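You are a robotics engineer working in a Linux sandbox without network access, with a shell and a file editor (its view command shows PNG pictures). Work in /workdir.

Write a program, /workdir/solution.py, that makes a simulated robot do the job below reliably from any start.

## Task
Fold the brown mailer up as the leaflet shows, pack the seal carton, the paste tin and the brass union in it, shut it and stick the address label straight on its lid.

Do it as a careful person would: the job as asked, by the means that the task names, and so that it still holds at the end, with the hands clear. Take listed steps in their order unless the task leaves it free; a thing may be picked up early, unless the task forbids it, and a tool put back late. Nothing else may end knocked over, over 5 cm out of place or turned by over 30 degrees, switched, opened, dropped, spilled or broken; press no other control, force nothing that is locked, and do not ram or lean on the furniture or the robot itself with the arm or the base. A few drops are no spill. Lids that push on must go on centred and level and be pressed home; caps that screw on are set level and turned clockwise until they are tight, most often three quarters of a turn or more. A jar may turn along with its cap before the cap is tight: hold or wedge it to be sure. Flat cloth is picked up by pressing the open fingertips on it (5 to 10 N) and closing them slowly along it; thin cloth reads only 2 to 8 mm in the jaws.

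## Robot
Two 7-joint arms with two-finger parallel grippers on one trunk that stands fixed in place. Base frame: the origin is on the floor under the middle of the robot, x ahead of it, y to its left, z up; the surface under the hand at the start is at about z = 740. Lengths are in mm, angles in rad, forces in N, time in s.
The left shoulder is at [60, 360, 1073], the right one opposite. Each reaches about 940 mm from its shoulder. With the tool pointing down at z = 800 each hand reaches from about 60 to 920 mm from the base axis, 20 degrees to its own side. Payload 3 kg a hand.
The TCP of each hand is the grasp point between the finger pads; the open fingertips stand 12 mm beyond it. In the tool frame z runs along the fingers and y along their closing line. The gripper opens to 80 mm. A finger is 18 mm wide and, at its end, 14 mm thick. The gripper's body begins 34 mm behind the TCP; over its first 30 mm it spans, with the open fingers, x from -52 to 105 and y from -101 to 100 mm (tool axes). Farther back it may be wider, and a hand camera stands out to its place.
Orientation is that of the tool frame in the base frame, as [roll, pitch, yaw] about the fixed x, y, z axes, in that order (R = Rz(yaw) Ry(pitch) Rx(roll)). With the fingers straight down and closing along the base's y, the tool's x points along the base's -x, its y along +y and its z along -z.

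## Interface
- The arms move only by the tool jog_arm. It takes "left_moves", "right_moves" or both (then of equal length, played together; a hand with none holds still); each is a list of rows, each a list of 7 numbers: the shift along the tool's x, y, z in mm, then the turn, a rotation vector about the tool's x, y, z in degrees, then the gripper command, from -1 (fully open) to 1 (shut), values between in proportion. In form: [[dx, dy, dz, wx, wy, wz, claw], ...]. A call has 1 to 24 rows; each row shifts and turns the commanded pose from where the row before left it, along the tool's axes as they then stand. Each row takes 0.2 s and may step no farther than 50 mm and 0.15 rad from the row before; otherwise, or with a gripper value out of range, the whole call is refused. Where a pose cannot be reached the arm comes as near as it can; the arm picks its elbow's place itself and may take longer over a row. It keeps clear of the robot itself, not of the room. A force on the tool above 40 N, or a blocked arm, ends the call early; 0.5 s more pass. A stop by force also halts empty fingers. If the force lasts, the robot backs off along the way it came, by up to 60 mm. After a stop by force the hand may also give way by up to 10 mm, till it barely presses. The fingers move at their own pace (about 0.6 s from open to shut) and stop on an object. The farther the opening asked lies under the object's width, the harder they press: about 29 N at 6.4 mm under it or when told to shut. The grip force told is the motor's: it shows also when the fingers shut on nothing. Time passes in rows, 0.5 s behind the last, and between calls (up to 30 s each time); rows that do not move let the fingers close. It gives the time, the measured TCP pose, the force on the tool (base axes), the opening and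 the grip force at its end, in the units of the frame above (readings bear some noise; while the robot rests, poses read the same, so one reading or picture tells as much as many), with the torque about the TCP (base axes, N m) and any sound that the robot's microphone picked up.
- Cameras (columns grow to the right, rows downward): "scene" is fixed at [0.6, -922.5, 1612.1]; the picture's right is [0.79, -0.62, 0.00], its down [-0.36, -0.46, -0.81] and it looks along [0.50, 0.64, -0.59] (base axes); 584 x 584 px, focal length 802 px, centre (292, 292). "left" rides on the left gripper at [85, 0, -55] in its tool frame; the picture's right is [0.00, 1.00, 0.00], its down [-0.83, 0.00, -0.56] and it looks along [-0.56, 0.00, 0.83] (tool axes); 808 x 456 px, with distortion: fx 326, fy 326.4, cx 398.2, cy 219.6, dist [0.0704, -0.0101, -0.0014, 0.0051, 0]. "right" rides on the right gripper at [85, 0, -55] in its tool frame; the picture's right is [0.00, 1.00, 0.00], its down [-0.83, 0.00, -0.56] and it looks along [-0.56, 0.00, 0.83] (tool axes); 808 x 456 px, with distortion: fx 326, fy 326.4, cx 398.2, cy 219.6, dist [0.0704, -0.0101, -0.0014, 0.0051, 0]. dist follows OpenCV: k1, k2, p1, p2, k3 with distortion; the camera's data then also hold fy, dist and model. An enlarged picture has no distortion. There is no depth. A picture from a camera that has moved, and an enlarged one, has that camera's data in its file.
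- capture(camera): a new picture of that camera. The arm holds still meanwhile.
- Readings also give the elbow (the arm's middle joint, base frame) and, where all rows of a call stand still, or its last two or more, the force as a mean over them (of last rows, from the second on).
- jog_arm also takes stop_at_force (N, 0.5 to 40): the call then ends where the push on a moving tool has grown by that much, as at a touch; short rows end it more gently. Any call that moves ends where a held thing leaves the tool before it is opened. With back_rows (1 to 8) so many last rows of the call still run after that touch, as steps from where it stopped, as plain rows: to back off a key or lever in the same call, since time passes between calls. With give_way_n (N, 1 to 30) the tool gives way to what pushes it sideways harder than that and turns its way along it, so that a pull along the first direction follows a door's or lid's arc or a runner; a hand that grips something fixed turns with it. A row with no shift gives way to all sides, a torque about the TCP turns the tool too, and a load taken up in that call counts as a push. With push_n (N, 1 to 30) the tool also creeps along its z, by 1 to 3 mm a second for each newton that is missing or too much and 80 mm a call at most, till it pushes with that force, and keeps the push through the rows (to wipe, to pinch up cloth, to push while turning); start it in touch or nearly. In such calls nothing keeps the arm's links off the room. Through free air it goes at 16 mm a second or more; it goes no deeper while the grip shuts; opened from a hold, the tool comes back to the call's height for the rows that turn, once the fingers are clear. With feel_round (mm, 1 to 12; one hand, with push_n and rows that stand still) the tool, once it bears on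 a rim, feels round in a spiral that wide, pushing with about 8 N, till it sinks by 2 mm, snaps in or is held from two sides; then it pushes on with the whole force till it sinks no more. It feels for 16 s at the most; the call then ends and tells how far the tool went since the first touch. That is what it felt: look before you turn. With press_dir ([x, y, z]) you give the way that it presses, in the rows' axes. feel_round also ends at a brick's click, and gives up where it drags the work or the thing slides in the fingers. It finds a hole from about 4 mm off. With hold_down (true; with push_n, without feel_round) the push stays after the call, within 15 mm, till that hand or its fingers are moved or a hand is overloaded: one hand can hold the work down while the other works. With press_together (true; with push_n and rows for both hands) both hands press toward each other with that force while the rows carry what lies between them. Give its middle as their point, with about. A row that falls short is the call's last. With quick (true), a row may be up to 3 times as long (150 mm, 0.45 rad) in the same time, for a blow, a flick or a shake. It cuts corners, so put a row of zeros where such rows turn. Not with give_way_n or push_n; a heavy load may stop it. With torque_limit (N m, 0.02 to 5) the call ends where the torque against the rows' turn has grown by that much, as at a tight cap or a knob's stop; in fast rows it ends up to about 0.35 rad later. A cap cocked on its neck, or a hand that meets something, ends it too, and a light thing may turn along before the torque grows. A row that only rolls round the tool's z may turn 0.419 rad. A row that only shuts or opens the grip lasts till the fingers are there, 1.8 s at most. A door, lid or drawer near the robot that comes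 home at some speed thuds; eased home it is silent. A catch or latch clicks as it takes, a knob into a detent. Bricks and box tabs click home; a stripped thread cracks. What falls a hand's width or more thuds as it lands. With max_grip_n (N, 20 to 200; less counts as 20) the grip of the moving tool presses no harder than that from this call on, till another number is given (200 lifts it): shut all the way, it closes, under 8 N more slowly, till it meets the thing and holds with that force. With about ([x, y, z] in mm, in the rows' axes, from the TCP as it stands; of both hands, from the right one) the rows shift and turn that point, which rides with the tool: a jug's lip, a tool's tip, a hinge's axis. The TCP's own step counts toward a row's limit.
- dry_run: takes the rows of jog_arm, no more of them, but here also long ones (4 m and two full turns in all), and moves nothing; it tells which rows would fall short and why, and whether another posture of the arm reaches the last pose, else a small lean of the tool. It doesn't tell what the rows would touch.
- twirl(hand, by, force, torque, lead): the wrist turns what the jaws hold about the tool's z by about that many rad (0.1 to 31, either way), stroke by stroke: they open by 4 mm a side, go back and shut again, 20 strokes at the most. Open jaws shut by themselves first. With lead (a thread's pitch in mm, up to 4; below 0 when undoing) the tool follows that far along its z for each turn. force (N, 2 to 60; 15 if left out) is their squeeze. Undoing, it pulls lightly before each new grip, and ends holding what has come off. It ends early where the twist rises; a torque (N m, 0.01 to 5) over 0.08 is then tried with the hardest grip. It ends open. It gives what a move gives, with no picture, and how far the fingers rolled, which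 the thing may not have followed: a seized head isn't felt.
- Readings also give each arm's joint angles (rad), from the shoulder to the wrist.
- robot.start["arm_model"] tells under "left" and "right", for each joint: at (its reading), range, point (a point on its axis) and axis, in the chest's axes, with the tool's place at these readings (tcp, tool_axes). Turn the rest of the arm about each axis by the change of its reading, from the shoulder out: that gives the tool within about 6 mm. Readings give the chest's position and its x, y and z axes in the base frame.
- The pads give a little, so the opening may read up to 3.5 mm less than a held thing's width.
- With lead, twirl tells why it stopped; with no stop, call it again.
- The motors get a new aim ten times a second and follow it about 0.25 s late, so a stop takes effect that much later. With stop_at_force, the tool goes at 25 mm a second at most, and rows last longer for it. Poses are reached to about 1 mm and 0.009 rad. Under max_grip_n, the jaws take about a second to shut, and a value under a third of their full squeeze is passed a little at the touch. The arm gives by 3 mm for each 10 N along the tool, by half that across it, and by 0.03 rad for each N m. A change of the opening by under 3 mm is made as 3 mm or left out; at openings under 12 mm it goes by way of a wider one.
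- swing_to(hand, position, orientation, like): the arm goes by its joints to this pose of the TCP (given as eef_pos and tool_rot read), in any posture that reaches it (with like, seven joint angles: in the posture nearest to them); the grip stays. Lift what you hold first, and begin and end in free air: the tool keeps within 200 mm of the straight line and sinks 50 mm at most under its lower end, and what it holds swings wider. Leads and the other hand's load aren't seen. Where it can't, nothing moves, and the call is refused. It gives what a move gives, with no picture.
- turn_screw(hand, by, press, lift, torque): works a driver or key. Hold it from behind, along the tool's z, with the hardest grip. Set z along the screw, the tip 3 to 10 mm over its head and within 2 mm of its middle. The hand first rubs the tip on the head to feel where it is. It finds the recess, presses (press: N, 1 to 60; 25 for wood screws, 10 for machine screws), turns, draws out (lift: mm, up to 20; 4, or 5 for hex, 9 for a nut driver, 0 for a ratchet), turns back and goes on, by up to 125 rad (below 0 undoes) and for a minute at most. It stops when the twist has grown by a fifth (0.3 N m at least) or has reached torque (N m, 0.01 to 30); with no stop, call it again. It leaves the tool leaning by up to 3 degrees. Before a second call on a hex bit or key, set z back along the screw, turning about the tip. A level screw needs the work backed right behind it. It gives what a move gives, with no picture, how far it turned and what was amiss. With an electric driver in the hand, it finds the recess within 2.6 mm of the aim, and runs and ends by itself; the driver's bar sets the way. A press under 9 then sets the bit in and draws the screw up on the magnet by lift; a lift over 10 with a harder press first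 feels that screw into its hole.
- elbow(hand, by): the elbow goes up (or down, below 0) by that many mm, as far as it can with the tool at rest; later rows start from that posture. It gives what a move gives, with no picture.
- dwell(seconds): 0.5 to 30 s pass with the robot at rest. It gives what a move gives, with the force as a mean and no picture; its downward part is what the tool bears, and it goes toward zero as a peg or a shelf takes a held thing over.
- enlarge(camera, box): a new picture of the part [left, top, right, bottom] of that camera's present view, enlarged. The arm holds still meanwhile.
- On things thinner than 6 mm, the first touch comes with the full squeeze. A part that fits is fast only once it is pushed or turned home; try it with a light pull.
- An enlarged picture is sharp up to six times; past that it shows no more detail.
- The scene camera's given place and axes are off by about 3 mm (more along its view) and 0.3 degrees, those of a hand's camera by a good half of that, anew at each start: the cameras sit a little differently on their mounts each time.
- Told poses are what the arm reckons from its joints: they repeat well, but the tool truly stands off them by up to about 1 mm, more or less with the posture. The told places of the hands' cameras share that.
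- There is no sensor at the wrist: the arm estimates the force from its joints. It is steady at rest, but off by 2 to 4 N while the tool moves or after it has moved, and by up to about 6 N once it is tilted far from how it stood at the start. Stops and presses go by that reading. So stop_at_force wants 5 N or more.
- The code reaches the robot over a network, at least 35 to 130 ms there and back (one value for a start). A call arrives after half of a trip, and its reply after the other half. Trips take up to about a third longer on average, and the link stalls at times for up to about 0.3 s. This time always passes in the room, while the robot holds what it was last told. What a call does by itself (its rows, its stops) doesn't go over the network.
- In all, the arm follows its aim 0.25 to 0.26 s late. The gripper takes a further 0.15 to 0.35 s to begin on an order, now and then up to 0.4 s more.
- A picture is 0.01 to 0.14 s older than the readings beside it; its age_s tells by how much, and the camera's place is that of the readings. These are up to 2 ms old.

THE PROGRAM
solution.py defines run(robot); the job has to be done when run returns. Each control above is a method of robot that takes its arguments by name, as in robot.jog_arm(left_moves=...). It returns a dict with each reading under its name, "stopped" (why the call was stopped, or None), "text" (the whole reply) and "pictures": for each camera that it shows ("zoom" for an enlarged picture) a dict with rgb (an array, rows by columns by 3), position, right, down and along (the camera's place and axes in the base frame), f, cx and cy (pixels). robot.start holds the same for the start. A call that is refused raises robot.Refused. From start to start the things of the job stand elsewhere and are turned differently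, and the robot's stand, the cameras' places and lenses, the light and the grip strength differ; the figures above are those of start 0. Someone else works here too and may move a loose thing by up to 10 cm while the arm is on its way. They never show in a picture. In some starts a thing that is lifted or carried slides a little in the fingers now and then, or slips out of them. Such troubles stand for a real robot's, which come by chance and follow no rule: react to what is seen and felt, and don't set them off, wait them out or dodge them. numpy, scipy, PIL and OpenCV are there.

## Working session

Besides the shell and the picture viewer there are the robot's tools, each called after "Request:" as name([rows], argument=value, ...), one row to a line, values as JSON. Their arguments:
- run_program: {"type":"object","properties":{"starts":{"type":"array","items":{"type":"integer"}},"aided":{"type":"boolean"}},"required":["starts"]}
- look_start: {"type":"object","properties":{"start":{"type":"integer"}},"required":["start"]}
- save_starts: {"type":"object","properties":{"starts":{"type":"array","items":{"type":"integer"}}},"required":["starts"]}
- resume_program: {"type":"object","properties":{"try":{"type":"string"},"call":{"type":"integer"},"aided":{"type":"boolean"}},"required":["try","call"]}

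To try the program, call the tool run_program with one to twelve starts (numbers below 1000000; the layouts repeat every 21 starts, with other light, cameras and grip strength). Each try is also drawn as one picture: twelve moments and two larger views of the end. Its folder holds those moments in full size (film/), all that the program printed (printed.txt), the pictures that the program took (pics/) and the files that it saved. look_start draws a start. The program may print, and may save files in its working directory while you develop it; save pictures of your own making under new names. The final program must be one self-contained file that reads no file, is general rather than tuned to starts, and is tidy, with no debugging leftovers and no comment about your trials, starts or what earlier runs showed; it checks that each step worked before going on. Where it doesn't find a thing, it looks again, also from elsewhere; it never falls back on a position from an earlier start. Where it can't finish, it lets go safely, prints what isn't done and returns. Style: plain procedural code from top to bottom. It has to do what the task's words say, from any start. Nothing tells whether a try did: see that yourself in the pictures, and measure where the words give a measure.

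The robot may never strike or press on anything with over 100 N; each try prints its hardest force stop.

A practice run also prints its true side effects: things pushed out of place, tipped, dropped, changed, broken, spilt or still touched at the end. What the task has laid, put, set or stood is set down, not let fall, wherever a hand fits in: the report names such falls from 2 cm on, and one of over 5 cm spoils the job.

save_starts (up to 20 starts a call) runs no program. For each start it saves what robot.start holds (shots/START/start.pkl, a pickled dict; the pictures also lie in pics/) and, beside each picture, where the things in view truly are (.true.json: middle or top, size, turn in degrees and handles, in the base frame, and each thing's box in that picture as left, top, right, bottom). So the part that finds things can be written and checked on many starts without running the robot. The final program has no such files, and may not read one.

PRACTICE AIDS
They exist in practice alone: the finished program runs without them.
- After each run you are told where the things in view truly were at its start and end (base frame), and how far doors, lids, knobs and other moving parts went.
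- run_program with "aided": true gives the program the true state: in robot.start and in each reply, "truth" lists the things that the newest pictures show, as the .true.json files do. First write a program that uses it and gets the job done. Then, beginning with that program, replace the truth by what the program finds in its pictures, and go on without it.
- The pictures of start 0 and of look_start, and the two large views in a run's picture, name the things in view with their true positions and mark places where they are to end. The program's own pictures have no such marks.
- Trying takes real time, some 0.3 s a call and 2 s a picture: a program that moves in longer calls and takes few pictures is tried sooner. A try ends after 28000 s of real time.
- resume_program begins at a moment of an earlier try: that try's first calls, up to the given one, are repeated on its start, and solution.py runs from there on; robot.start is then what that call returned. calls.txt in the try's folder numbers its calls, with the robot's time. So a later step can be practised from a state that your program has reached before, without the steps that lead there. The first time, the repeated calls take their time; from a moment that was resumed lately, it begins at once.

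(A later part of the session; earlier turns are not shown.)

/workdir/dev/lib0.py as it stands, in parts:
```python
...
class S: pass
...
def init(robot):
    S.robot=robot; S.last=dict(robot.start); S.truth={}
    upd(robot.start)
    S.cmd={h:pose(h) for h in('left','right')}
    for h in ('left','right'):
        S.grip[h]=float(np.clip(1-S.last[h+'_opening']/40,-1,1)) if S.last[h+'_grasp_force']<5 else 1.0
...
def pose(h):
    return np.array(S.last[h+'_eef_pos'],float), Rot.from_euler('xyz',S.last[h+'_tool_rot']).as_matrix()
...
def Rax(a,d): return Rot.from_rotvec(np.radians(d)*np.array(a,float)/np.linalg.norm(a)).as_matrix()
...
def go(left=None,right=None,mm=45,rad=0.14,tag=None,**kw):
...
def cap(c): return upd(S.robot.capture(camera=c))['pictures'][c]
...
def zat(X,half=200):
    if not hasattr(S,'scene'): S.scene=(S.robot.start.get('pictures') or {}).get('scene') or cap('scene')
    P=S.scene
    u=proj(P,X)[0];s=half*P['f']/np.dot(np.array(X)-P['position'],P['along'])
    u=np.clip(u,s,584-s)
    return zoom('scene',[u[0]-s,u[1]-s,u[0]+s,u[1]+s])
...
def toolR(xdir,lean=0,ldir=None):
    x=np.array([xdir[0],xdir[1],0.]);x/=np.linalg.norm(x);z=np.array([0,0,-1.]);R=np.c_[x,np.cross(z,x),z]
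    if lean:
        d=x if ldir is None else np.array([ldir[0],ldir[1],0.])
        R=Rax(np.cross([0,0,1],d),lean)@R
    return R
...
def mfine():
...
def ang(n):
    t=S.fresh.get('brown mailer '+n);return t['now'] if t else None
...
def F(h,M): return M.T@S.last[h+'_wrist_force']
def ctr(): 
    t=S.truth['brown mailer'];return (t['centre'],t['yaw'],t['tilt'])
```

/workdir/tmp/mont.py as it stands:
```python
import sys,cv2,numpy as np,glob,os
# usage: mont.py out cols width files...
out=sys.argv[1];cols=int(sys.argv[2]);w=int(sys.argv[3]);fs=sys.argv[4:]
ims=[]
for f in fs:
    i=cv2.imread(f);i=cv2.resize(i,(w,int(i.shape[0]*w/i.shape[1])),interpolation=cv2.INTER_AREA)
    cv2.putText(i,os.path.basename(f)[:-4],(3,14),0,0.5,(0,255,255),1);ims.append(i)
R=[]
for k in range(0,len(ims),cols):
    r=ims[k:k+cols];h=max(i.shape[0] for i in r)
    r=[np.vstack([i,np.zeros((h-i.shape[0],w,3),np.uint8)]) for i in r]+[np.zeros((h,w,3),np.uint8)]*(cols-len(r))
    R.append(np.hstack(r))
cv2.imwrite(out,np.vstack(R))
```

Request:
resume_program(try="026_start5", call=114, aided=true)

```text
start 5: the program ran to its end; ended at 407 s after 43 calls; force stops 1, the hardest at 42 N; side effects: spk mailer is still touched; spk mailer back is still touched; picture: runs/028_start5/film.png
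truly, at the start (base frame, mm): brown mailer middle [568.0, 37.0, 741.0], turned -88.0 degrees; seal carton middle [861.0, 227.0, 748.0], turned 61.0 degrees; brown mailer inside top [572.0, 37.0, 743.0], turned -88.0 degrees; paste tin middle [662.0, 410.0, 748.0], turned -124.0 degrees; brass union middle [528.0, 280.0, 748.0], turned 19.0 degrees; address label middle [795.0, -230.0, 815.0], turned -116.0 degrees; brown mailer right inner wall middle [574.0, -150.0, 741.0], turned to 0.0 degrees (shut 90.0, open 0.0); brown mailer right wall top middle [573.0, -118.0, 741.0], turned to 0.0 degrees (shut 90.0, open 0.0); brown mailer right back ear middle [653.0, -74.0, 741.0], turned to 0.0 degrees (shut 90.0, open 0.0); brown mailer right outer wall middle [572.0, -86.0, 741.0], turned to -0.0 degrees (shut 90.0, open 0.0); brown mailer left inner wall middle [561.0, 223.0, 741.0], turned to 0.0 degrees (shut 90.0, open 0.0); brown mailer left wall top middle [563.0, 192.0, 741.0], turned to 0.0 degrees (shut 90.0, open 0.0); brown mailer right lid wing middle [735.0, -61.0, 741.0], turned to 0.0 degrees (shut 90.0, open 0.0); brown mailer left front ear middle [483.0, 147.0, 741.0], turned to -0.0 degrees (shut 90.0, open 0.0); label feeder middle [836.0, -250.0, 777.0], turned -116.0 degrees; brown mailer left outer wall middle [564.0, 159.0, 741.0], turned to -0.0 degrees (shut 90.0, open 0.0)
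truly, at the end (base frame, mm): brown mailer middle [515.0, 31.0, 742.0], turned -89.0 degrees; seal carton middle [861.0, 227.0, 748.0], turned 61.0 degrees; brown mailer inside top [519.0, 31.0, 743.0], turned -89.0 degrees; paste tin middle [662.0, 410.0, 748.0], turned -124.0 degrees; brass union middle [528.0, 280.0, 748.0], turned 19.0 degrees; address label middle [795.0, -230.0, 815.0], turned -116.0 degrees; brown mailer left back ear middle [595.0, 145.0, 742.0], turned to 0.2 degrees (shut 90.0, open 0.0); brown mailer back wall middle [598.0, 32.0, 741.0], turned to -0.0 degrees (shut 90.0, open 0.0); brown mailer left outer wall middle [514.0, 154.0, 742.0], turned to 0.0 degrees (shut 90.0, open 0.0); brown mailer right front ear middle [473.0, -59.0, 776.0], turned to 90.3 degrees (shut 90.0, open 0.0); brown mailer left wall top middle [513.0, 186.0, 742.0], turned to 0.0 degrees (shut 90.0, open 0.0); brown mailer right outer wall middle [517.0, -91.0, 742.0], turned to 0.7 degrees (shut 90.0, open 0.0); brown mailer right wall top middle [517.0, -124.0, 742.0], turned to -0.6 degrees (shut 90.0, open 0.0); brown mailer left lid wing middle [678.0, 136.0, 742.0], turned to 0.1 degrees (shut 90.0, open 0.0); brown mailer left front ear middle [446.0, 143.0, 765.0], turned to -9.0 degrees (shut 90.0, open 0.0); brown mailer front wall middle [450.0, 30.0, 768.0], turned to 65.2 degrees (shut 90.0, open 0.0)
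truly, parts that move: brown mailer right inner wall turns from 90 (shut) to 0 (open) degrees: 0 at the start, -0.6 to 0 on the way, -0.6 at the end; brown mailer right wall top turns from 90 (shut) to 0 (open) degrees: 0 at the start, -0.6 to 0 on the way, -0.6 at the end; brown mailer right back ear turns from 90 (shut) to 0 (open) degrees: 0 at the start, 0 to 1 on the way, 0.9 at the end; brown mailer right outer wall turns from 90 (shut) to 0 (open) degrees: -0 at the start, -0 to 0.7 on the way, 0.7 at the end; brown mailer left inner wall turns from 90 (shut) to 0 (open) degrees: 0 at the start, 0 to 0 on the way, -0 at the end; brown mailer left wall top turns from 90 (shut) to 0 (open) degrees: 0 at the start, 0 to 0 on the way, 0 at the end; brown mailer right lid wing turns from 90 (shut) to 0 (open) degrees: 0 at the start, 0 to 0.1 on the way, 0.1 at the end; brown mailer left front ear turns from 90 (shut) to 0 (open) degrees: -0 at the start, -13.1 to -0 on the way, -9 at the end
h t=345.1 stop: stopped in row 10 (left hand): the force on the tool passed its limit at 42 N (the re left p=[561.1  90.6 755.6] e=[-4.2 -0.4  6.6] F=[-2.2 -0.9  5.2] o=69.9 []
a [None, None, None, 70.6] 74.4 [ 1.8 -1.3 -0.2] 6.2 0.1 ([515.0, 30.0, 742.0], -89.0, 0)
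e t=353.5 stop:  right p=[492.4 -27.  774.4] e=[ 0.2 -0.8  0.1] F=[ 1.3 -6.   0.4] o=6.2 []
ear [0.0, 0.0, None, 152.0] 65.2 [6.  1.2 0.4] 6.2 0.0 ([515.0, 30.0, 742.0], -89.0, 0)
ear rest [0.0, 0.0, -0.0, 90.3] None [ 3.8 -1.8 -1.8] 6.2 0.1 ([515.0, 30.0, 742.0], -89.0, 0)
sq [None, 0.0, -0.0, None] 65.2 [ 8.  -1.9  3.6] 77.5 0.1 ([515.0, 30.0, 741.0], -89.0, 0)
lift [None, -0.6, -0.6, None] 65.2 [ 3.2 -0.6  1.9] 78.2 0.0 ([516.0, 32.0, 742.0], -89.0, 0)
rest [None, None, -0.6, None] 65.2 [ 1.3 -0.4  1.2] 78.2 0.0 ([516.0, 32.0, 741.0], -89.0, 0)
(40, 25) [None, -0.6, -0.6, None] 65.2 [2.6 0.4 1. ] 78.2 0.0 ([515.0, 31.0, 742.0], -89.0, 0)
(70, 52) [0.7, -0.6, -0.6, 90.3] None [ 1.7 -0.3 -0.1] 78.2 0.0 ([515.0, 31.0, 741.0], -89.0, 0)
(90, 90) [0.7, -0.6, -0.6, 90.3] 65.2 [ 3.8 -0.1  0.8] 78.2 0.1 ([515.0, 31.0, 741.0], -89.0, 0)
10 [0.7, -0.6, -0.6, 90.3] 65.2 [ 3.  -1.9 -0.5] 62.1 0.0 ([515.0, 31.0, 741.0], -89.0, 0)
20 [0.7, -0.6, -0.6, 90.3] 65.2 [ 3.2 -0.9  1.1] 55.2 0.1 ([515.0, 31.0, 742.0], -89.0, 0)
30 [0.7, -0.6, -0.6, 90.3] 65.2 [1.6 0.7 0.6] 46.2 0.1 ([515.0, 31.0, 742.0], -89.0, 0)
40 [0.7, -0.6, -0.6, 90.3] 65.2 [ 1.9 -1.4  0.1] 43.2 0.0 ([515.0, 31.0, 742.0], -89.0, 0)
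50 [0.7, -0.6, -0.6, 90.3] 65.2 [ 0.5 -0.8  1.5] 38.2 0.0 ([515.0, 31.0, 742.0], -89.0, 0)
60 [0.7, -0.6, -0.6, 90.3] 65.2 [0.4 0.4 0.7] 32.2 0.0 ([515.0, 31.0, 742.0], -89.0, 0)
70 [0.7, -0.6, -0.6, 90.3] 65.2 [ 1.8 -1.5 -1. ] 25.3 0.1 ([515.0, 31.0, 742.0], -89.0, 0)
80 [0.7, -0.6, -0.6, 90.3] 65.2 [-0.2 -0.4 -0.1] 18.2 0.1 ([515.0, 31.0, 741.0], -89.0, 0)
90 [0.7, -0.6, -0.6, 90.3] 65.2 [ 2.9 -0.2  0. ] 0.0 26.8 ([515.0, 31.0, 741.0], -89.0, 0)
open [0.7, -0.6, -0.6, 90.3] 65.2 [ 2.8 -0.2 -0.1] 29.9 0.0 ([515.0, 31.0, 741.0], -89.0, 0)
end [0.7, -0.6, None, 90.3] 65.2 [ 1.3 -0.6 -1. ] 29.9 0.1 ([515.0, 31.0, 742.0], -89.0, 0)
```

```bash
cd /workdir; ls runs/028_start5/pics | tail -30; tail -50 runs/028_start5/calls.txt | cut -c1-150
```

```text
148_scene.json
148_scene.png
149_right.json
149_right.png
154_scene.json
154_scene.png
155_right.json
155_right.png
166_scene.json
166_scene.png
167_right.json
167_right.png
173_scene.json
173_scene.png
174_zoom.json
174_zoom.png
178_zoom.json
178_zoom.png
191_zoom.json
191_zoom.png
192_right.json
192_right.png
108 305.4 s jog_arm
109 307.4 s jog_arm
110 318.1 s dwell
111 319.9 s jog_arm
112 322.5 s jog_arm
113 333.1 s dwell
114 335.5 s jog_arm
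115 335.6 s capture
116 335.7 s capture
117 336.7 s jog_arm
118 338.9 s jog_arm
119 342.7 s jog_arm
120 345.1 s jog_arm
121 345.3 s capture
122 345.4 s capture
123 347.9 s jog_arm
124 348.9 s jog_arm
125 353.5 s jog_arm
126 362.3 s dwell
127 365.6 s jog_arm
128 366.6 s jog_arm
129 368.8 s jog_arm
130 369.8 s jog_arm
131 371.8 s jog_arm
132 371.9 s capture
133 372.0 s capture
134 373.8 s jog_arm
135 377.0 s jog_arm
136 381.8 s dwell
137 382.8 s jog_arm
138 383.8 s jog_arm
139 383.9 s capture
140 384.0 s enlarge
141 386.8 s jog_arm
142 389.2 s jog_arm
143 391.4 s jog_arm
144 391.5 s enlarge
145 392.9 s jog_arm
146 394.3 s jog_arm
147 395.7 s jog_arm
148 397.1 s jog_arm
149 398.5 s jog_arm
150 399.9 s jog_arm
151 401.3 s jog_arm
152 402.7 s jog_arm
153 404.1 s jog_arm
154 405.9 s jog_arm
155 406.9 s jog_arm
156 407.0 s enlarge
157 407.1 s capture
```

View /workdir/runs/028_start5/film.png

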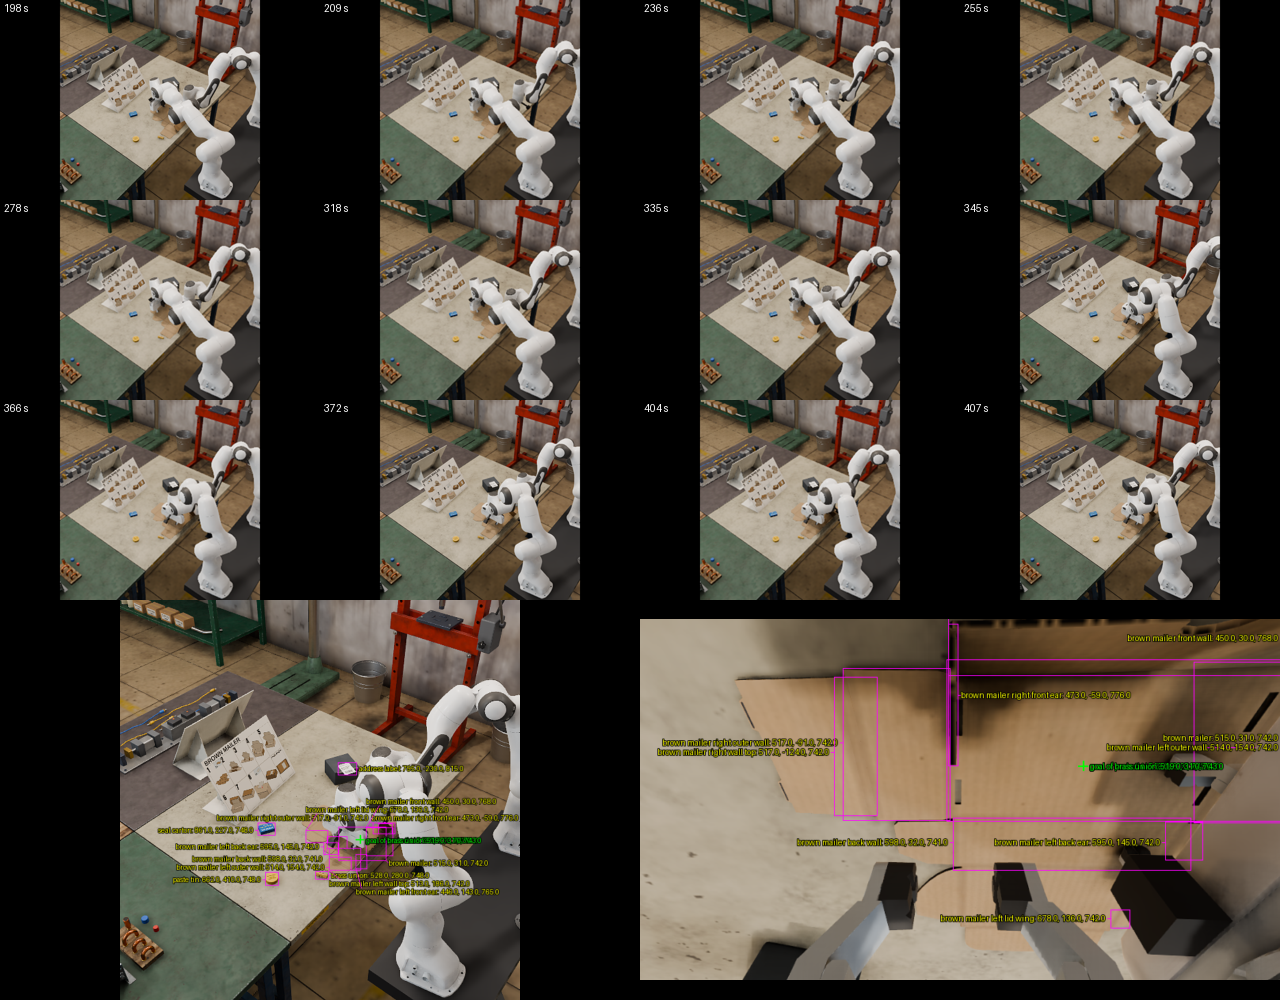

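```bash
cd /workdir; python3 tmp/mont.py tmp/a.png 2 800 runs/028_start5/pics/167_right.png runs/028_start5/pics/192_right.png runs/028_start5/pics/174_zoom.png runs/028_start5/pics/191_zoom.png
```

```text
(no output)
```

View /workdir/tmp/a.png

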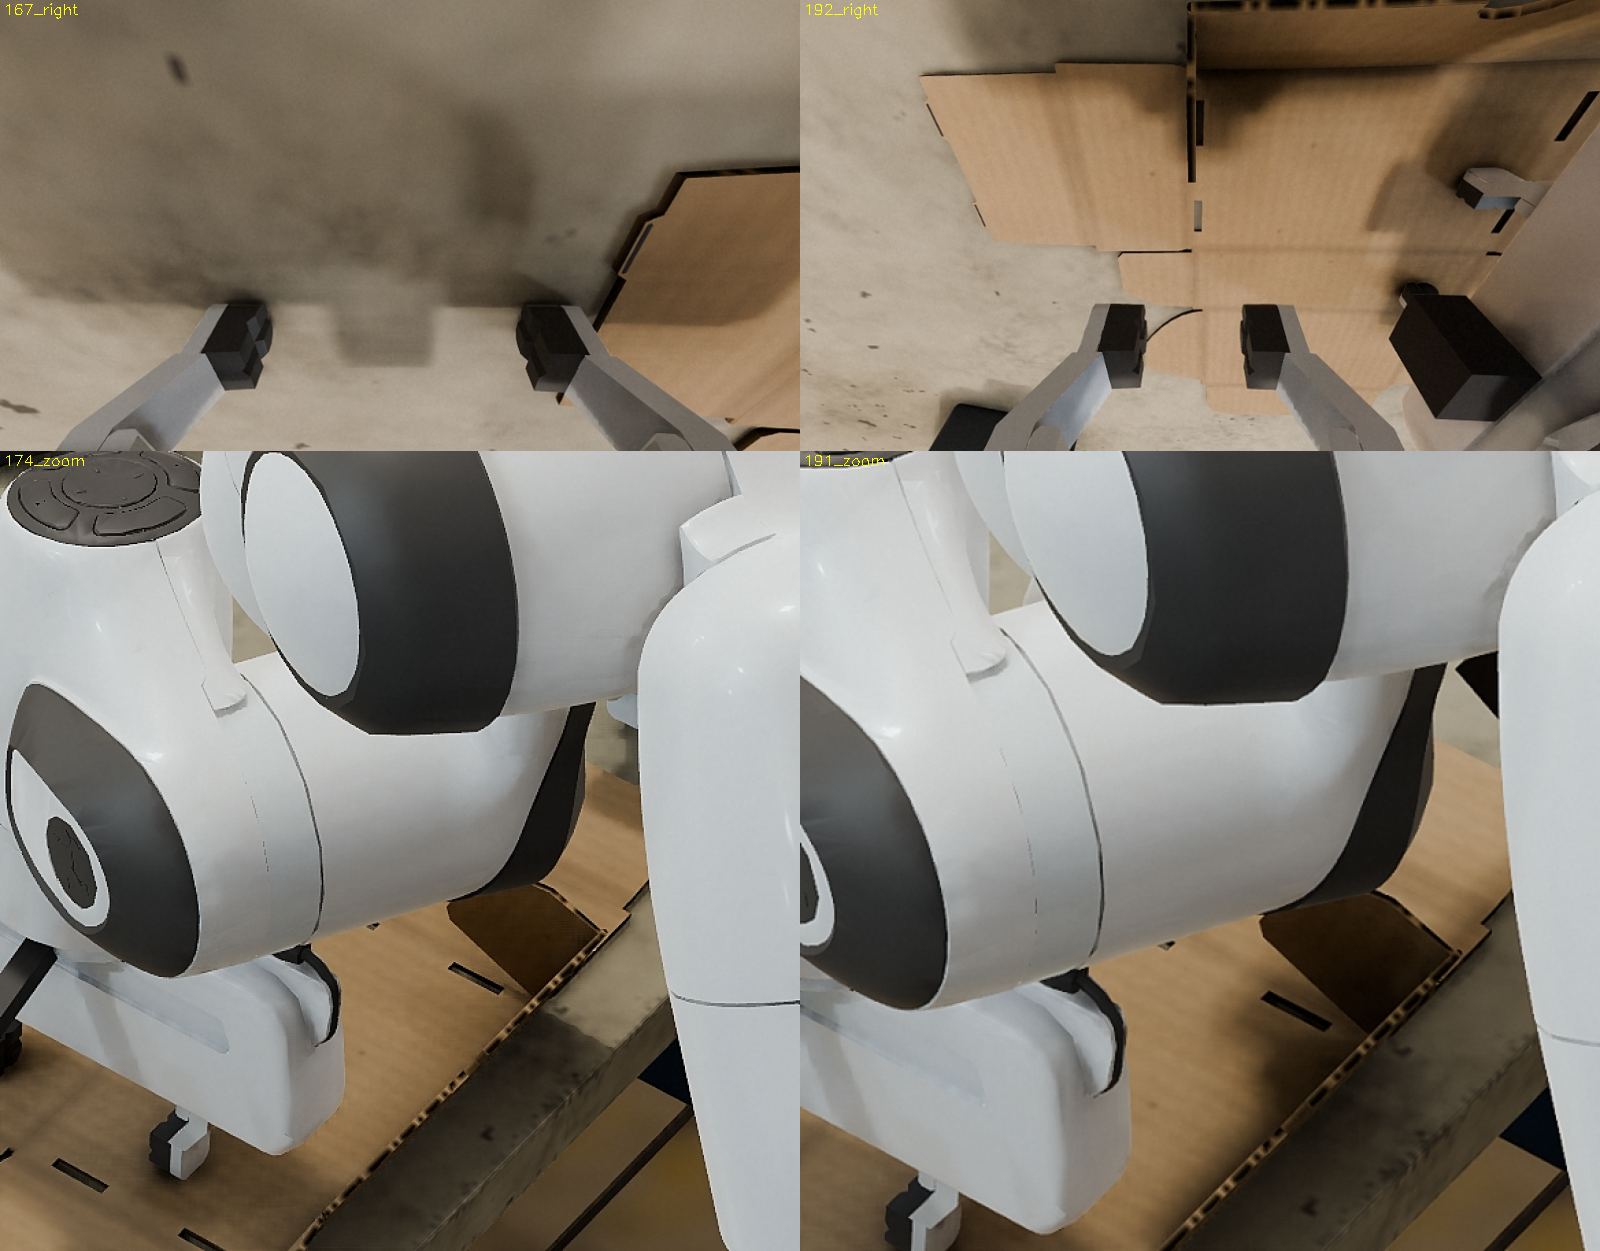

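```bash
cd /workdir
cat > dev/e12.py <<'E'
def chain(to,tt,l,n=1.5):
    p=np.array([93.3,1.5]);d=lambda a:np.array([np.cos(np.radians(a)),np.sin(np.radians(a))])
    return p+57.9*d(to)+6.9*d(to+tt/2)+l*d(to+tt)+n*d(to+tt-90)
def run(robot):
    init(robot);cap('scene');cap('right')
    c,M=mfine();s=1
    W=lambda x,y,z: c+M@[x,y,z]
    RP=toolR(M@[0,-1,0])
    def rep(t): print(t,[ang('right '+n) for n in('outer wall','wall top','inner wall','front ear')],ang('front wall'),F('right',M),F('left',M),S.last['right_opening'],S.last['right_grasp_force'],ctr())
    RL=toolR(M@[-1,0,0],28)
    go(right=(W(250,-4,110),None,78),left=(pose('left')[0]+[0,0,80],None))
    go(left=[(W(-80,-58,90),RL,70),(W(-55,-58,42),RL,70)]);go(left=(W(-55,-53.5,42),RL,0),tag='grip');cap('left');cap('right');rep('g')
    go(left=(W(-55,-53.5,70),None),mm=10);rep('up')
    def pad(B,op,lam,side=1):
        R=Rax(M@[0,1,0],s*lam)@RP;y=R[:,1]*np.sign(s*R[:,1]@M[:,0])
        return (W(s*B[0],-6,B[1])-side*y*op/2-R[:,2]*12.3,R,op)
    go(right=[pad((290,60),78,30),pad((290,14),78,30)]);cap('right');go(right=pad((205,10),78,30),mm=15);cap('right');rep('under')
    go(left=(W(-55,-53.5,48),None),mm=8);go(left=(W(-55,-53.5,40),None),mm=1.5,tag='down');rep('down')
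    for a in((20,0,78,30),(32,6,78,30),(45,14,60,30),(58,24,30,25),(70,36,25,20),(80,46,25,15),(90,56,25,12),(90,72,25,6),(90,88,25,0)):
        go(right=pad(chain(a[0],a[1],42),a[2],a[3]),mm=10);cap('right');rep(a)
    P=chain(90,90,42);go(right=[pad(P,6,0)]*3);rep('shut')
    P=chain(90,90,38)
    for o in (6,20,35,50,65): go(right=[pad(P,o,0,-1)]*2,mm=10)
    rep('swap');cap('right')
    for al in(10,20,30,40,50,60,70,80,90):
        P=chain(90,90+al,38);op=max(8,96+max(0,40-al)*0.4-P[0]) if al<90 else 0
        go(right=[(W(s*min(P[0]+op/2,90) if al>60 else s*(P[0]+op/2),-6,P[1]+12.3),RP,op)]*4,mm=10);cap('right');rep(al)
        if S.last.get('sound'): print(S.last['sound'])
    go(right=[(None,None,30)]*4);rep('open');go(right=(pose('right')[0]+[0,0,80],None));cap('right');rep('end');zat(W(100,0,30),120)
E
cat dev/lib0.py dev/e12.py > solution.py
```

```text
(no output)
```

Request:
resume_program(try="028_start5", call=155, aided=true)

```text
start 5: the program ran to its end; ended at 455 s after 62 calls; force stops 7, the hardest at 59 N; side effects: spk mailer front is still touched; picture: runs/029_start5/film.png
truly, at the start (base frame, mm): brown mailer middle [568.0, 37.0, 741.0], turned -88.0 degrees; seal carton middle [861.0, 227.0, 748.0], turned 61.0 degrees; brown mailer inside top [572.0, 37.0, 743.0], turned -88.0 degrees; paste tin middle [662.0, 410.0, 748.0], turned -124.0 degrees; brass union middle [528.0, 280.0, 748.0], turned 19.0 degrees; address label middle [795.0, -230.0, 815.0], turned -116.0 degrees; brown mailer right inner wall middle [574.0, -150.0, 741.0], turned to 0.0 degrees (shut 90.0, open 0.0); brown mailer right wall top middle [573.0, -118.0, 741.0], turned to 0.0 degrees (shut 90.0, open 0.0); brown mailer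 right back ear middle [653.0, -74.0, 741.0], turned to 0.0 degrees (shut 90.0, open 0.0); brown mailer right outer wall middle [572.0, -86.0, 741.0], turned to -0.0 degrees (shut 90.0, open 0.0); brown mailer left inner wall middle [561.0, 223.0, 741.0], turned to 0.0 degrees (shut 90.0, open 0.0); brown mailer left wall top middle [563.0, 192.0, 741.0], turned to 0.0 degrees (shut 90.0, open 0.0); brown mailer right lid wing middle [735.0, -61.0, 741.0], turned to 0.0 degrees (shut 90.0, open 0.0); brown mailer left front ear middle [483.0, 147.0, 741.0], turned to -0.0 degrees (shut 90.0, open 0.0); label feeder middle [836.0, -250.0, 777.0], turned -116.0 degrees; brown mailer left outer wall middle [564.0, 159.0, 741.0], turned to -0.0 degrees (shut 90.0, open 0.0)
truly, at the end (base frame, mm): brown mailer middle [519.0, 39.0, 742.0], turned -89.0 degrees; seal carton middle [861.0, 227.0, 748.0], turned 61.0 degrees; brown mailer inside top [523.0, 39.0, 744.0], turned -89.0 degrees; paste tin middle [662.0, 410.0, 748.0], turned -124.0 degrees; brass union middle [528.0, 280.0, 748.0], turned 19.0 degrees; address label middle [795.0, -230.0, 815.0], turned -116.0 degrees; brown mailer front wall middle [465.0, 37.0, 771.0], turned to 89.6 degrees (shut 90.0, open 0.0); brown mailer left front ear middle [459.0, 150.0, 770.0], turned to -9.1 degrees (shut 90.0, open 0.0); brown mailer right inner wall middle [522.0, -85.0, 814.0], turned to 1.5 degrees (shut 90.0, open 0.0); brown mailer left outer wall middle [516.0, 161.0, 743.0], turned to 0.1 degrees (shut 90.0, open 0.0); brown mailer right wall top middle [522.0, -96.0, 785.0], turned to 67.0 degrees (shut 90.0, open 0.0); brown mailer right front ear middle [491.0, -52.0, 770.0], turned to 90.3 degrees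 (shut 90.0, open 0.0); brown mailer left wall top middle [516.0, 194.0, 743.0], turned to 0.0 degrees (shut 90.0, open 0.0); brown mailer right outer wall middle [522.0, -76.0, 762.0], turned to 42.8 degrees (shut 90.0, open 0.0); brown mailer left inner wall middle [515.0, 225.0, 743.0], turned to -0.0 degrees (shut 90.0, open 0.0); brown mailer back wall middle [602.0, 41.0, 742.0], turned to 0.1 degrees (shut 90.0, open 0.0)
truly, parts that move: brown mailer right inner wall turns from 90 (shut) to 0 (open) degrees: 0 at the start, -2.2 to 12.8 on the way, 1.5 at the end; brown mailer right wall top turns from 90 (shut) to 0 (open) degrees: 0 at the start, -0.6 to 121.5 on the way, 67 at the end; brown mailer right back ear turns from 90 (shut) to 0 (open) degrees: 0 at the start, 0 to 0.9 on the way, 0.9 at the end; brown mailer right outer wall turns from 90 (shut) to 0 (open) degrees: -0 at the start, -0 to 90.5 on the way, 42.8 at the end; brown mailer left inner wall turns from 90 (shut) to 0 (open) degrees: 0 at the start, 0 to 0 on the way, -0 at the end; brown mailer left wall top turns from 90 (shut) to 0 (open) degrees: 0 at the start, 0 to 0 on the way, 0 at the end; brown mailer right lid wing turns from 90 (shut) to 0 (open) degrees: 0 at the start, 0 to 0.1 on the way, 0.1 at the end; brown mailer left front ear turns from 90 (shut) to 0 (open) degrees: -0 at the start, -9.1 to -0 on the way, -9.1 at the end
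0, 0)
shut [79.8, 84.2, 10.7, 90.3] 90.1 [0.9 1.3 2.3] [ 0.8 -2.3  8.4] 6.4 0.8 ([515.0, 31.0, 741.0], -89.0, 0)
swap [46.0, 79.8, 4.4, 90.3] 90.1 [ 2.4 -0.8 -0.5] [ 0.6 -2.3  8.4] 65.3 0.1 ([515.0, 31.0, 741.0], -89.0, 0)
10 [49.8, 96.1, 5.9, 90.3] 90.1 [0.9 2.2 2.4] [ 0.9 -2.2  8. ] 57.5 0.1 ([515.0, 31.0, 741.0], -89.0, 0)
20 [50.3, 108.9, 3.5, 90.5] 90.1 [ 5.8 -0.3  7.9] [ 1.  -2.5  8.5] 52.9 1.0 ([515.0, 31.0, 741.0], -89.0, 0)
30 [51.3, 113.6, -2.2, 98.4] 89.9 [12.7 -3.4 22.5] [-1.6 -1.4  6.5] 47.1 4.8 ([515.0, 32.0, 741.0], -89.0, 0)
None t=445.3 stop: stopped in row 3 (right hand): the force on the tool passed its limit at 50 N (the re right p=[512.5 -48.5 808.4] e=[ 2.4 -2.9 17.1] F=[-3.2 -4.1  7.9] o=39.6 []
40 [52.4, 108.3, 3.2, 94.0] 89.9 [ 4.1 -3.3  7.9] [-0.7 -1.8  1. ] 39.6 1.4 ([516.0, 34.0, 742.0], -89.0, 0)
None t=446.6 stop: stopped in row 4 (right hand): the force on the tool passed its limit at 56 N (the re right p=[514.5 -49.7 808.4] e=[ 4.3 -2.  22.5] F=[ 0.  -3.9  6.5] o=35.0 []
50 [51.7, 109.3, 2.2, 90.5] 89.9 [ 3.9 -0.1  6.5] [-0.9 -0.1 -1. ] 35.0 2.3 ([517.0, 36.0, 742.0], -89.0, 0)
None t=448.0 stop: stopped in row 3 (right hand): the force on the tool passed its limit at 59 N (the re right p=[514.7 -50.7 806.6] e=[ 4.5 -0.4 25.3] F=[ 0.  -0.8 -0.9] o=44.2 []
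60 [43.2, 108.2, 5.6, 88.1] 89.8 [ 0.8 -0.  -0.9] [ 0.2 -1.3 -1.1] 44.2 0.1 ([517.0, 36.0, 742.0], -89.0, 0)
None t=449.2 stop: stopped in row 3 (right hand): the force on the tool passed its limit at 59 N (the re right p=[515.3 -50.6 809.3] e=[ 5.1  2.5 31.6] F=[ 0.4 -2.3  1. ] o=24.2 []
70 [43.4, 111.6, 4.0, 90.3] 89.8 [2.3 0.4 1. ] [ 0.2  0.9 -1.2] 24.2 2.6 ([518.0, 37.0, 742.0], -89.0, 0)
None t=450.6 stop: stopped in row 4 (right hand): the force on the tool passed its limit at 54 N (the re right p=[517.6 -52.2 807.7] e=[ 7.3  4.1 32.6] F=[-0.6 -5.3  1.7] o=31.7 []
80 [40.7, 111.6, 5.6, 91.5] 89.7 [ 5.3 -0.7  1.7] [ 0.3  0.1 -1.4] 31.7 0.1 ([519.0, 38.0, 742.0], -89.0, 0)
None t=451.7 stop: stopped in row 2 (right hand): the force on the tool passed its limit at 40 N (the re right p=[517.9 -58.  807.7] e=[ 7.7 -4.  34. ] F=[ 0.3 -6.8  5.4] o=11.0 []
90 [25.8, 121.4, -1.9, 90.2] 89.8 [6.8 0.2 5.4] [-4.9 -0.7  0. ] 11.0 37.2 ([519.0, 41.0, 742.0], -89.0, 1)
open [28.8, 112.8, 5.6, 90.3] 89.8 [2.8 1.9 1.8] [ 0.3 -1.1  0.3] 29.4 0.0 ([519.0, 39.0, 742.0], -89.0, 0)
end [42.8, 67.0, 1.5, 90.3] 89.6 [ 2.5 -0.1 -0.5] [ 0.7 -0.6 -0.6] 29.4 0.0 ([519.0, 39.0, 742.0], -89.0, 0)
```

```bash
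cd /workdir; head -22 runs/029_start5/printed.txt | cut -c1-200; ls runs/029_start5/pics | tail -50 | grep png | tr '\n' ' '
```

```text
grip t=411.7 stop:  left p=[461.2  85.4 783.3] e=[0.3 0.1 1.3] F=[-0.4 -0.7  4.4] o=3.0 []
g [None, -0.5, -0.6, 90.2] 90.0 [ 4.  -0.3  0. ] [ 0.7 -0.4  4.4] 77.7 0.1 ([515.0, 32.0, 742.0], -89.0, 0)
up [0.6, -0.5, -0.6, 90.2] 84.6 [ 4.  -0.4 -0.5] [ 0.2 -0.4  0.6] 77.7 0.1 ([514.0, 32.0, 763.0], -89.0, 6)
under [0.8, -0.5, -0.6, 90.2] 84.1 [ 4.4  0.5 -1.3] [-2.6 -1.4  0.1] 78.2 1.3 ([514.0, 32.0, 762.0], -89.0, 6)
down t=419.9 stop:  left p=[461.3  84.9 783.3] e=[ 0.4 -0.4  3.3] F=[-4.9  0.  12.5] o=3.0 []
down [7.1, 3.2, 2.7, 90.2] 90.2 [ 1.7  0.5 -0.9] [-0.1 -4.9 12.5] 78.0 0.1 ([515.0, 31.0, 742.0], -89.0, 0)
(20, 0, 78, 30) [14.8, 10.0, 9.0, 90.2] 90.1 [ 4.2  1.3 -1.5] [-0.4 -1.5  8.1] 78.0 0.8 ([515.0, 31.0, 742.0], -89.0, 0)
(32, 6, 78, 30) [27.3, 10.0, 9.1, 90.2] 90.2 [ 3.7 -0.6 -0.1] [-0.2 -1.7  7.9] 78.0 1.0 ([515.0, 31.0, 742.0], -89.0, 0)
(45, 14, 60, 30) [43.3, 8.6, 7.7, 90.2] 90.1 [ 3.3  0.7 -1.3] [ 0.3 -1.   9.4] 60.0 0.9 ([515.0, 31.0, 742.0], -89.0, 0)
(58, 24, 30, 25) [61.8, 7.1, 6.3, 90.2] 90.0 [ 2.7 -0.9  0.9] [-0.8 -0.7  7. ] 30.1 0.0 ([515.0, 31.0, 742.0], -89.0, 0)
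(70, 36, 25, 20) [79.8, 6.2, 5.5, 90.2] 90.0 [5.  0.1 0.8] [-0.2 -1.7  8.9] 25.3 0.3 ([515.0, 31.0, 742.0], -89.0, 0)
(80, 46, 25, 15) [90.4, 10.8, 9.1, 90.2] 90.0 [ 5.1 -0.2  0. ] [-0.5  0.3  7.1] 25.3 0.4 ([515.0, 31.0, 742.0], -89.0, 0)
(90, 56, 25, 12) [90.5, 38.3, 12.8, 91.2] 90.0 [1.2 0.2 2.2] [ 1.  -2.5  8.7] 25.3 1.0 ([515.0, 31.0, 741.0], -89.0, 0)
(90, 72, 25, 6) [90.5, 54.3, 12.2, 91.2] 90.0 [ 2.8 -0.8  3.4] [ 1.4 -1.9  7.4] 25.3 0.3 ([515.0, 31.0, 741.0], -89.0, 0)
(90, 88, 25, 0) [89.7, 71.6, 11.2, 90.3] 90.1 [1.9 2.2 3.9] [ 1.3 -1.9  8.2] 25.1 0.0 ([515.0, 31.0, 742.0], -89.0, 0)
shut [79.8, 84.2, 10.7, 90.3] 90.1 [0.9 1.3 2.3] [ 0.8 -2.3  8.4] 6.4 0.8 ([515.0, 31.0, 741.0], -89.0, 0)
swap [46.0, 79.8, 4.4, 90.3] 90.1 [ 2.4 -0.8 -0.5] [ 0.6 -2.3  8.4] 65.3 0.1 ([515.0, 31.0, 741.0], -89.0, 0)
10 [49.8, 96.1, 5.9, 90.3] 90.1 [0.9 2.2 2.4] [ 0.9 -2.2  8. ] 57.5 0.1 ([515.0, 31.0, 741.0], -89.0, 0)
20 [50.3, 108.9, 3.5, 90.5] 90.1 [ 5.8 -0.3  7.9] [ 1.  -2.5  8.5] 52.9 1.0 ([515.0, 31.0, 741.0], -89.0, 0)
30 [51.3, 113.6, -2.2, 98.4] 89.9 [12.7 -3.4 22.5] [-1.6 -1.4  6.5] 47.1 4.8 ([515.0, 32.0, 741.0], -89.0, 0)
None t=445.3 stop: stopped in row 3 (right hand): the force on the tool passed its limit at 50 N (the re right p=[512.5 -48.5 808.4] e=[ 2.4 -2.9 17.1] F=[-3.2 -4.1  7.9] o=39.6 []
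40 [52.4, 108.3, 3.2, 94.0] 89.9 [ 4.1 -3.3  7.9] [-0.7 -1.8  1. ] 39.6 1.4 ([516.0, 34.0, 742.0], -89.0, 0)
199_right.png 202_right.png 204_right.png 208_right.png 210_right.png 212_right.png 214_right.png 216_right.png 218_right.png 221_right.png 223_right.png 225_right.png 232_right.png 234_right.png 236_right.png 238_right.png 240_right.png 242_right.png 244_right.png 246_right.png 248_right.png 250_right.png 254_right.png 255_scene.png 256_zoom.png 
```

```bash
cd /workdir
awk '$1>155 && $1<190' runs/029_start5/calls.txt | tr '\n' ';'
cat > dev/e13.py <<'E'
def chain(to,tt,l,n=1.5):
    p=np.array([93.3,1.5]);d=lambda a:np.array([np.cos(np.radians(a)),np.sin(np.radians(a))])
    return p+57.9*d(to)+6.9*d(to+min(tt,90))+l*d(to+tt)+n*d(to+tt-90)
def run(robot):
    init(robot);cap('scene');cap('right')
    c,M=mfine();s=1;print(c)
    S.cmd['left']=(pose('left')[0]-[0,0,3],pose('left')[1])
    W=lambda x,y,z: c+M@[x,y,z]
    RP=toolR(M@[0,-1,0])
    def rep(t): print(t,[ang('right '+n) for n in('outer wall','wall top','inner wall','front ear')],ang('front wall'),F('right',M),F('left',M),S.last['right_opening'],S.last['right_grasp_force'],S.last.get('sound'))
    def pad(B,op,lam,side=1,back=0):
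        R=Rax(M@[0,1,0],s*lam)@RP;y=R[:,1]*np.sign(s*R[:,1]@M[:,0])
        return (W(s*B[0],-6,B[1])-side*y*(op/2+back)-R[:,2]*12.3,R,op)
    go(right=[pad(chain(70,10,42),40,20),pad(chain(50,5,42),50,25),pad(chain(35,0,42),60,25),pad((240,60),60,25)],mm=15);cap('right');rep('rest')
    go(right=pad((215,60),55,22,-1,14.3))
    for a in((45,5),(60,8),(75,10),(88,12)):
        go(right=pad(chain(*a,57)-[0,14],55,22,-1,14.3),mm=10);rep(a)
    for a in((90,30),(90,50),(90,65)):
        go(right=pad(chain(*a,46),55,22,-1,14.3),mm=10);cap('right');rep(a)
    for tt,lam,xo in((78,25,102),(90,25,97),(100,22,95.5),(110,19,95.5),(120,16,95.5),(135,11,95.5),(150,7,95.5),(162,3,95.5),(172,0,95.5)):
        P=chain(90,tt,37);op=(xo-P[0])/np.cos(np.radians(lam))
        r=go(right=[pad(P,op,lam,-1)]*3,mm=6);cap('right');rep(tt)
        if r['stopped']: return
    go(right=[pad((89.9,22),0,0)]*4);rep('sq');cap('right')
    go(right=[(None,None,30)]*4);rep('open');go(right=(pose('right')[0]+[0,0,80],None));cap('right');rep('end');zat(W(100,0,30),120)
E
cat dev/lib0.py dev/e13.py > solution.py
```

```text
156 407.0 s capture;157 407.1 s capture;158 408.5 s jog_arm;159 410.3 s jog_arm;160 411.7 s jog_arm;161 411.8 s capture;162 411.9 s capture;163 413.1 s jog_arm;164 414.9 s jog_arm;165 415.0 s capture;166 416.8 s jog_arm;167 416.9 s capture;168 418.1 s jog_arm;169 419.9 s jog_arm;170 421.1 s jog_arm;171 421.2 s capture;172 422.5 s jog_arm;173 422.6 s capture;174 423.8 s jog_arm;175 423.9 s capture;176 425.4 s jog_arm;177 425.5 s capture;178 426.7 s jog_arm;179 426.9 s capture;180 428.1 s jog_arm;181 428.2 s capture;182 429.4 s jog_arm;183 429.5 s capture;184 430.5 s jog_arm;185 430.6 s capture;186 432.1 s jog_arm;187 432.1 s capture;188 433.4 s jog_arm;189 434.5 s jog_arm;
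```

Request:
resume_program(try="029_start5", call=180, aided=true)

```text
start 5: the program ran to its end; ended at 460 s after 40 calls; force stops 0; side effects: spk mailer front is still touched; picture: runs/030_start5/film.png
truly, at the start (base frame, mm): brown mailer middle [568.0, 37.0, 741.0], turned -88.0 degrees; seal carton middle [861.0, 227.0, 748.0], turned 61.0 degrees; brown mailer inside top [572.0, 37.0, 743.0], turned -88.0 degrees; paste tin middle [662.0, 410.0, 748.0], turned -124.0 degrees; brass union middle [528.0, 280.0, 748.0], turned 19.0 degrees; address label middle [795.0, -230.0, 815.0], turned -116.0 degrees; brown mailer right inner wall middle [574.0, -150.0, 741.0], turned to 0.0 degrees (shut 90.0, open 0.0); brown mailer right wall top middle [573.0, -118.0, 741.0], turned to 0.0 degrees (shut 90.0, open 0.0); brown mailer right back ear middle [653.0, -74.0, 741.0], turned to 0.0 degrees (shut 90.0, open 0.0); brown mailer right outer wall middle [572.0, -86.0, 741.0], turned to -0.0 degrees (shut 90.0, open 0.0); brown mailer left inner wall middle [561.0, 223.0, 741.0], turned to 0.0 degrees (shut 90.0, open 0.0); brown mailer left wall top middle [563.0, 192.0, 741.0], turned to 0.0 degrees (shut 90.0, open 0.0); brown mailer right lid wing middle [735.0, -61.0, 741.0], turned to 0.0 degrees (shut 90.0, open 0.0); brown mailer left front ear middle [483.0, 147.0, 741.0], turned to -0.0 degrees (shut 90.0, open 0.0); label feeder middle [836.0, -250.0, 777.0], turned -116.0 degrees; brown mailer left outer wall middle [564.0, 159.0, 741.0], turned to -0.0 degrees (shut 90.0, open 0.0)
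truly, at the end (base frame, mm): brown mailer middle [515.0, 30.0, 742.0], turned -89.0 degrees; seal carton middle [861.0, 227.0, 748.0], turned 61.0 degrees; brown mailer inside top [519.0, 30.0, 743.0], turned -89.0 degrees; paste tin middle [662.0, 410.0, 748.0], turned -124.0 degrees; brass union middle [528.0, 280.0, 748.0], turned 19.0 degrees; address label middle [795.0, -230.0, 815.0], turned -116.0 degrees; brown mailer right inner wall middle [516.0, -73.0, 809.0], turned to 38.4 degrees (shut 90.0, open 0.0); brown mailer front wall middle [461.0, 30.0, 770.0], turned to 90.1 degrees (shut 90.0, open 0.0); brown mailer left front ear middle [456.0, 143.0, 769.0], turned to -9.1 degrees (shut 90.0, open 0.0); brown mailer right wall top middle [516.0, -98.0, 791.0], turned to 57.5 degrees (shut 90.0, open 0.0); brown mailer right front ear middle [486.0, -60.0, 769.0], turned to 89.1 degrees (shut 90.0, open 0.0); brown mailer left outer wall middle [513.0, 153.0, 742.0], turned to 0.3 degrees (shut 90.0, open 0.0); brown mailer right outer wall middle [516.0, -81.0, 765.0], turned to 51.8 degrees (shut 90.0, open 0.0); brown mailer left wall top middle [513.0, 185.0, 742.0], turned to 0.0 degrees (shut 90.0, open 0.0); brown mailer left inner wall middle [513.0, 217.0, 742.0], turned to -0.0 degrees (shut 90.0, open 0.0); brown mailer back wall middle [597.0, 31.0, 742.0], turned to -0.1 degrees (shut 90.0, open 0.0)
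truly, parts that move: brown mailer right inner wall turns from 90 (shut) to 0 (open) degrees: 0 at the start, -0.6 to 72.1 on the way, 38.4 at the end; brown mailer right wall top turns from 90 (shut) to 0 (open) degrees: 0 at the start, -0.6 to 100 on the way, 57.5 at the end; brown mailer right back ear turns from 90 (shut) to 0 (open) degrees: 0 at the start, 0 to 0.9 on the way, 0.9 at the end; brown mailer right outer wall turns from 90 (shut) to 0 (open) degrees: -0 at the start, -0 to 90.5 on the way, 51.8 at the end; brown mailer left inner wall turns from 90 (shut) to 0 (open) degrees: 0 at the start, 0 to 0 on the way, -0 at the end; brown mailer left wall top turns from 90 (shut) to 0 (open) degrees: 0 at the start, 0 to 0 on the way, 0 at the end; brown mailer right lid wing turns from 90 (shut) to 0 (open) degrees: 0 at the start, 0 to 0 on the way, 0 at the end; brown mailer left front ear turns from 90 (shut) to 0 (open) degrees: -0 at the start, -9.1 to -0 on the way, -9.1 at the end
[514.8  30.9 740. ]
rest [41.3, 1.0, 1.1, 90.2] 90.1 [ 2.1 -0.2 -0.9] [-2.  -1.2  6.6] 60.5 0.1 None
(45, 5) [44.4, 0.9, 0.9, 90.2] 90.1 [ 3.9 -0.5 -2.3] [ 2.1 -2.6  7.3] 55.4 0.1 None
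(60, 8) [60.8, 1.4, 1.1, 90.2] 90.1 [ 3.6  1.4 -1. ] [ 1.  -0.6  5.8] 55.4 0.1 None
(75, 10) [77.2, 2.6, 2.0, 90.2] 90.1 [ 3.1 -1.7  0.5] [ 0.7 -0.6  9.1] 55.2 0.1 None
(88, 12) [90.4, 6.1, 5.2, 90.2] 90.1 [ 3.8 -0.3 -2. ] [ 1.5 -1.4  9.2] 55.2 0.0 None
(90, 30) [90.5, 18.3, 12.9, 90.2] 90.1 [ 4.2  1.6 -0.7] [ 0.7 -0.6  9. ] 55.2 0.0 None
(90, 50) [90.5, 37.5, 13.5, 90.4] 90.1 [5.1 2.4 1.4] [ 0.1 -0.8  7.5] 55.2 0.0 None
(90, 65) [90.5, 53.3, 12.5, 90.4] 90.1 [4.  1.5 2. ] [ 1.  -1.5  8.5] 55.2 0.0 None
78 [90.4, 67.7, 11.2, 90.5] 90.2 [2.1 1.  1.8] [-0.7 -2.4  8.7] 55.4 0.1 None
90 [90.3, 80.5, 10.8, 90.3] 90.2 [ 3.  -0.2  0.9] [-0.5 -1.7  7.1] 52.4 0.4 None
100 [90.1, 89.1, 9.7, 90.3] 90.3 [ 3.1 -2.3  1.3] [-1.1 -2.4  8.5] 49.7 0.2 None
110 [89.9, 98.5, 9.3, 90.0] 90.3 [ 1.4 -1.4  2.2] [ 0.2 -0.9  6. ] 46.7 0.6 None
120 [90.3, 99.8, 18.3, 89.8] 90.3 [4.  1.8 3.5] [-0.6 -1.8  8.4] 41.9 2.0 None
135 [90.4, 99.6, 31.9, 89.9] 90.3 [ 1.  -1.4 -0.3] [-1.2 -1.8  5.7] 37.5 0.3 None
150 [90.4, 100.0, 48.5, 90.0] 90.3 [ 2.5 -2.9  4.2] [-1.8 -3.4  7.8] 27.6 1.6 None
162 [90.0, 99.3, 59.2, 89.5] 90.3 [-0.4 -0.2  3.6] [-2.  -3.3 10.4] 22.3 2.7 None
172 [89.8, 92.5, 68.9, 89.5] 90.0 [ 0.6 -0.   5.9] [ 1.2 -0.9  7.1] 20.0 34.8 None
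sq [88.9, 91.0, 72.0, 89.4] 90.0 [-4.2 -0.4  8.6] [ 2.  -1.2  8.3] 19.1 31.6 None
open [88.5, 88.4, 68.1, 89.4] 90.1 [ 0.1 -2.5  1.7] [ 1.7 -1.5  9. ] 30.1 0.0 None
end [51.8, 57.5, 38.4, 89.1] 90.2 [ 1.  -0.6  1.9] [-0.1 -0.6  7.5] 29.9 0.0 None
```

```bash
cd /workdir
awk '$1>180' runs/030_start5/calls.txt | grep jog | tr '\n' ';' | sed 's/ s jog_arm//g'
cat > dev/e14.py <<'E'
def chain(to,tt,l,n=1.5):
    p=np.array([93.3,1.5]);d=lambda a:np.array([np.cos(np.radians(a)),np.sin(np.radians(a))])
    return p+57.9*d(to)+6.9*d(to+min(tt,90))+l*d(to+tt)+n*d(to+tt-90)
def run(robot):
    init(robot);cap('scene');cap('right')
    c,M=mfine();s=1;print(c)
    W=lambda x,y,z: c+M@[x,y,z]
    RP=toolR(M@[0,-1,0])
    def rep(t): print(t,[ang('right '+n) for n in('outer wall','wall top','inner wall','front ear')],ang('front wall'),F('right',M),F('left',M),S.last['right_opening'],S.last['right_grasp_force'],S.last.get('sound'))
    def pad(B,op,lam,side=1,back=0):
        R=Rax(M@[0,1,0],s*lam)@RP;y=R[:,1]*np.sign(s*R[:,1]@M[:,0])
        return (W(s*B[0],-6,B[1])-side*y*(op/2+back)-R[:,2]*12.3,R,op)
    rep('a')
    go(right=[pad((96,24),26,-8)]*3,mm=6);rep('b')
    for lam,o in((-8,20),(-4,18),(0,15),(4,12),(8,10),(12,10),(6,10),(0,10)):
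        p=pad((95,24),o,lam)
        r=go(right=[(p[0],p[1],0)]*3,mm=6);cap('right');rep((lam,o))
        if r['stopped']: return
    go(right=[(None,None,30)]*4);rep('open');go(right=(pose('right')[0]+[0,0,80],None));cap('right');rep('end');zat(W(100,0,30),120)
E
cat dev/lib0.py dev/e14.py > solution.py
```

```text
183 431.4;185 432.5;186 434.1;187 435.5;188 436.9;189 438.1;190 439.1;192 440.2;194 441.3;196 443.0;198 444.6;200 445.9;202 447.3;204 448.7;206 450.0;208 451.3;210 452.6;212 454.4;214 455.9;216 458.1;217 459.2;
```

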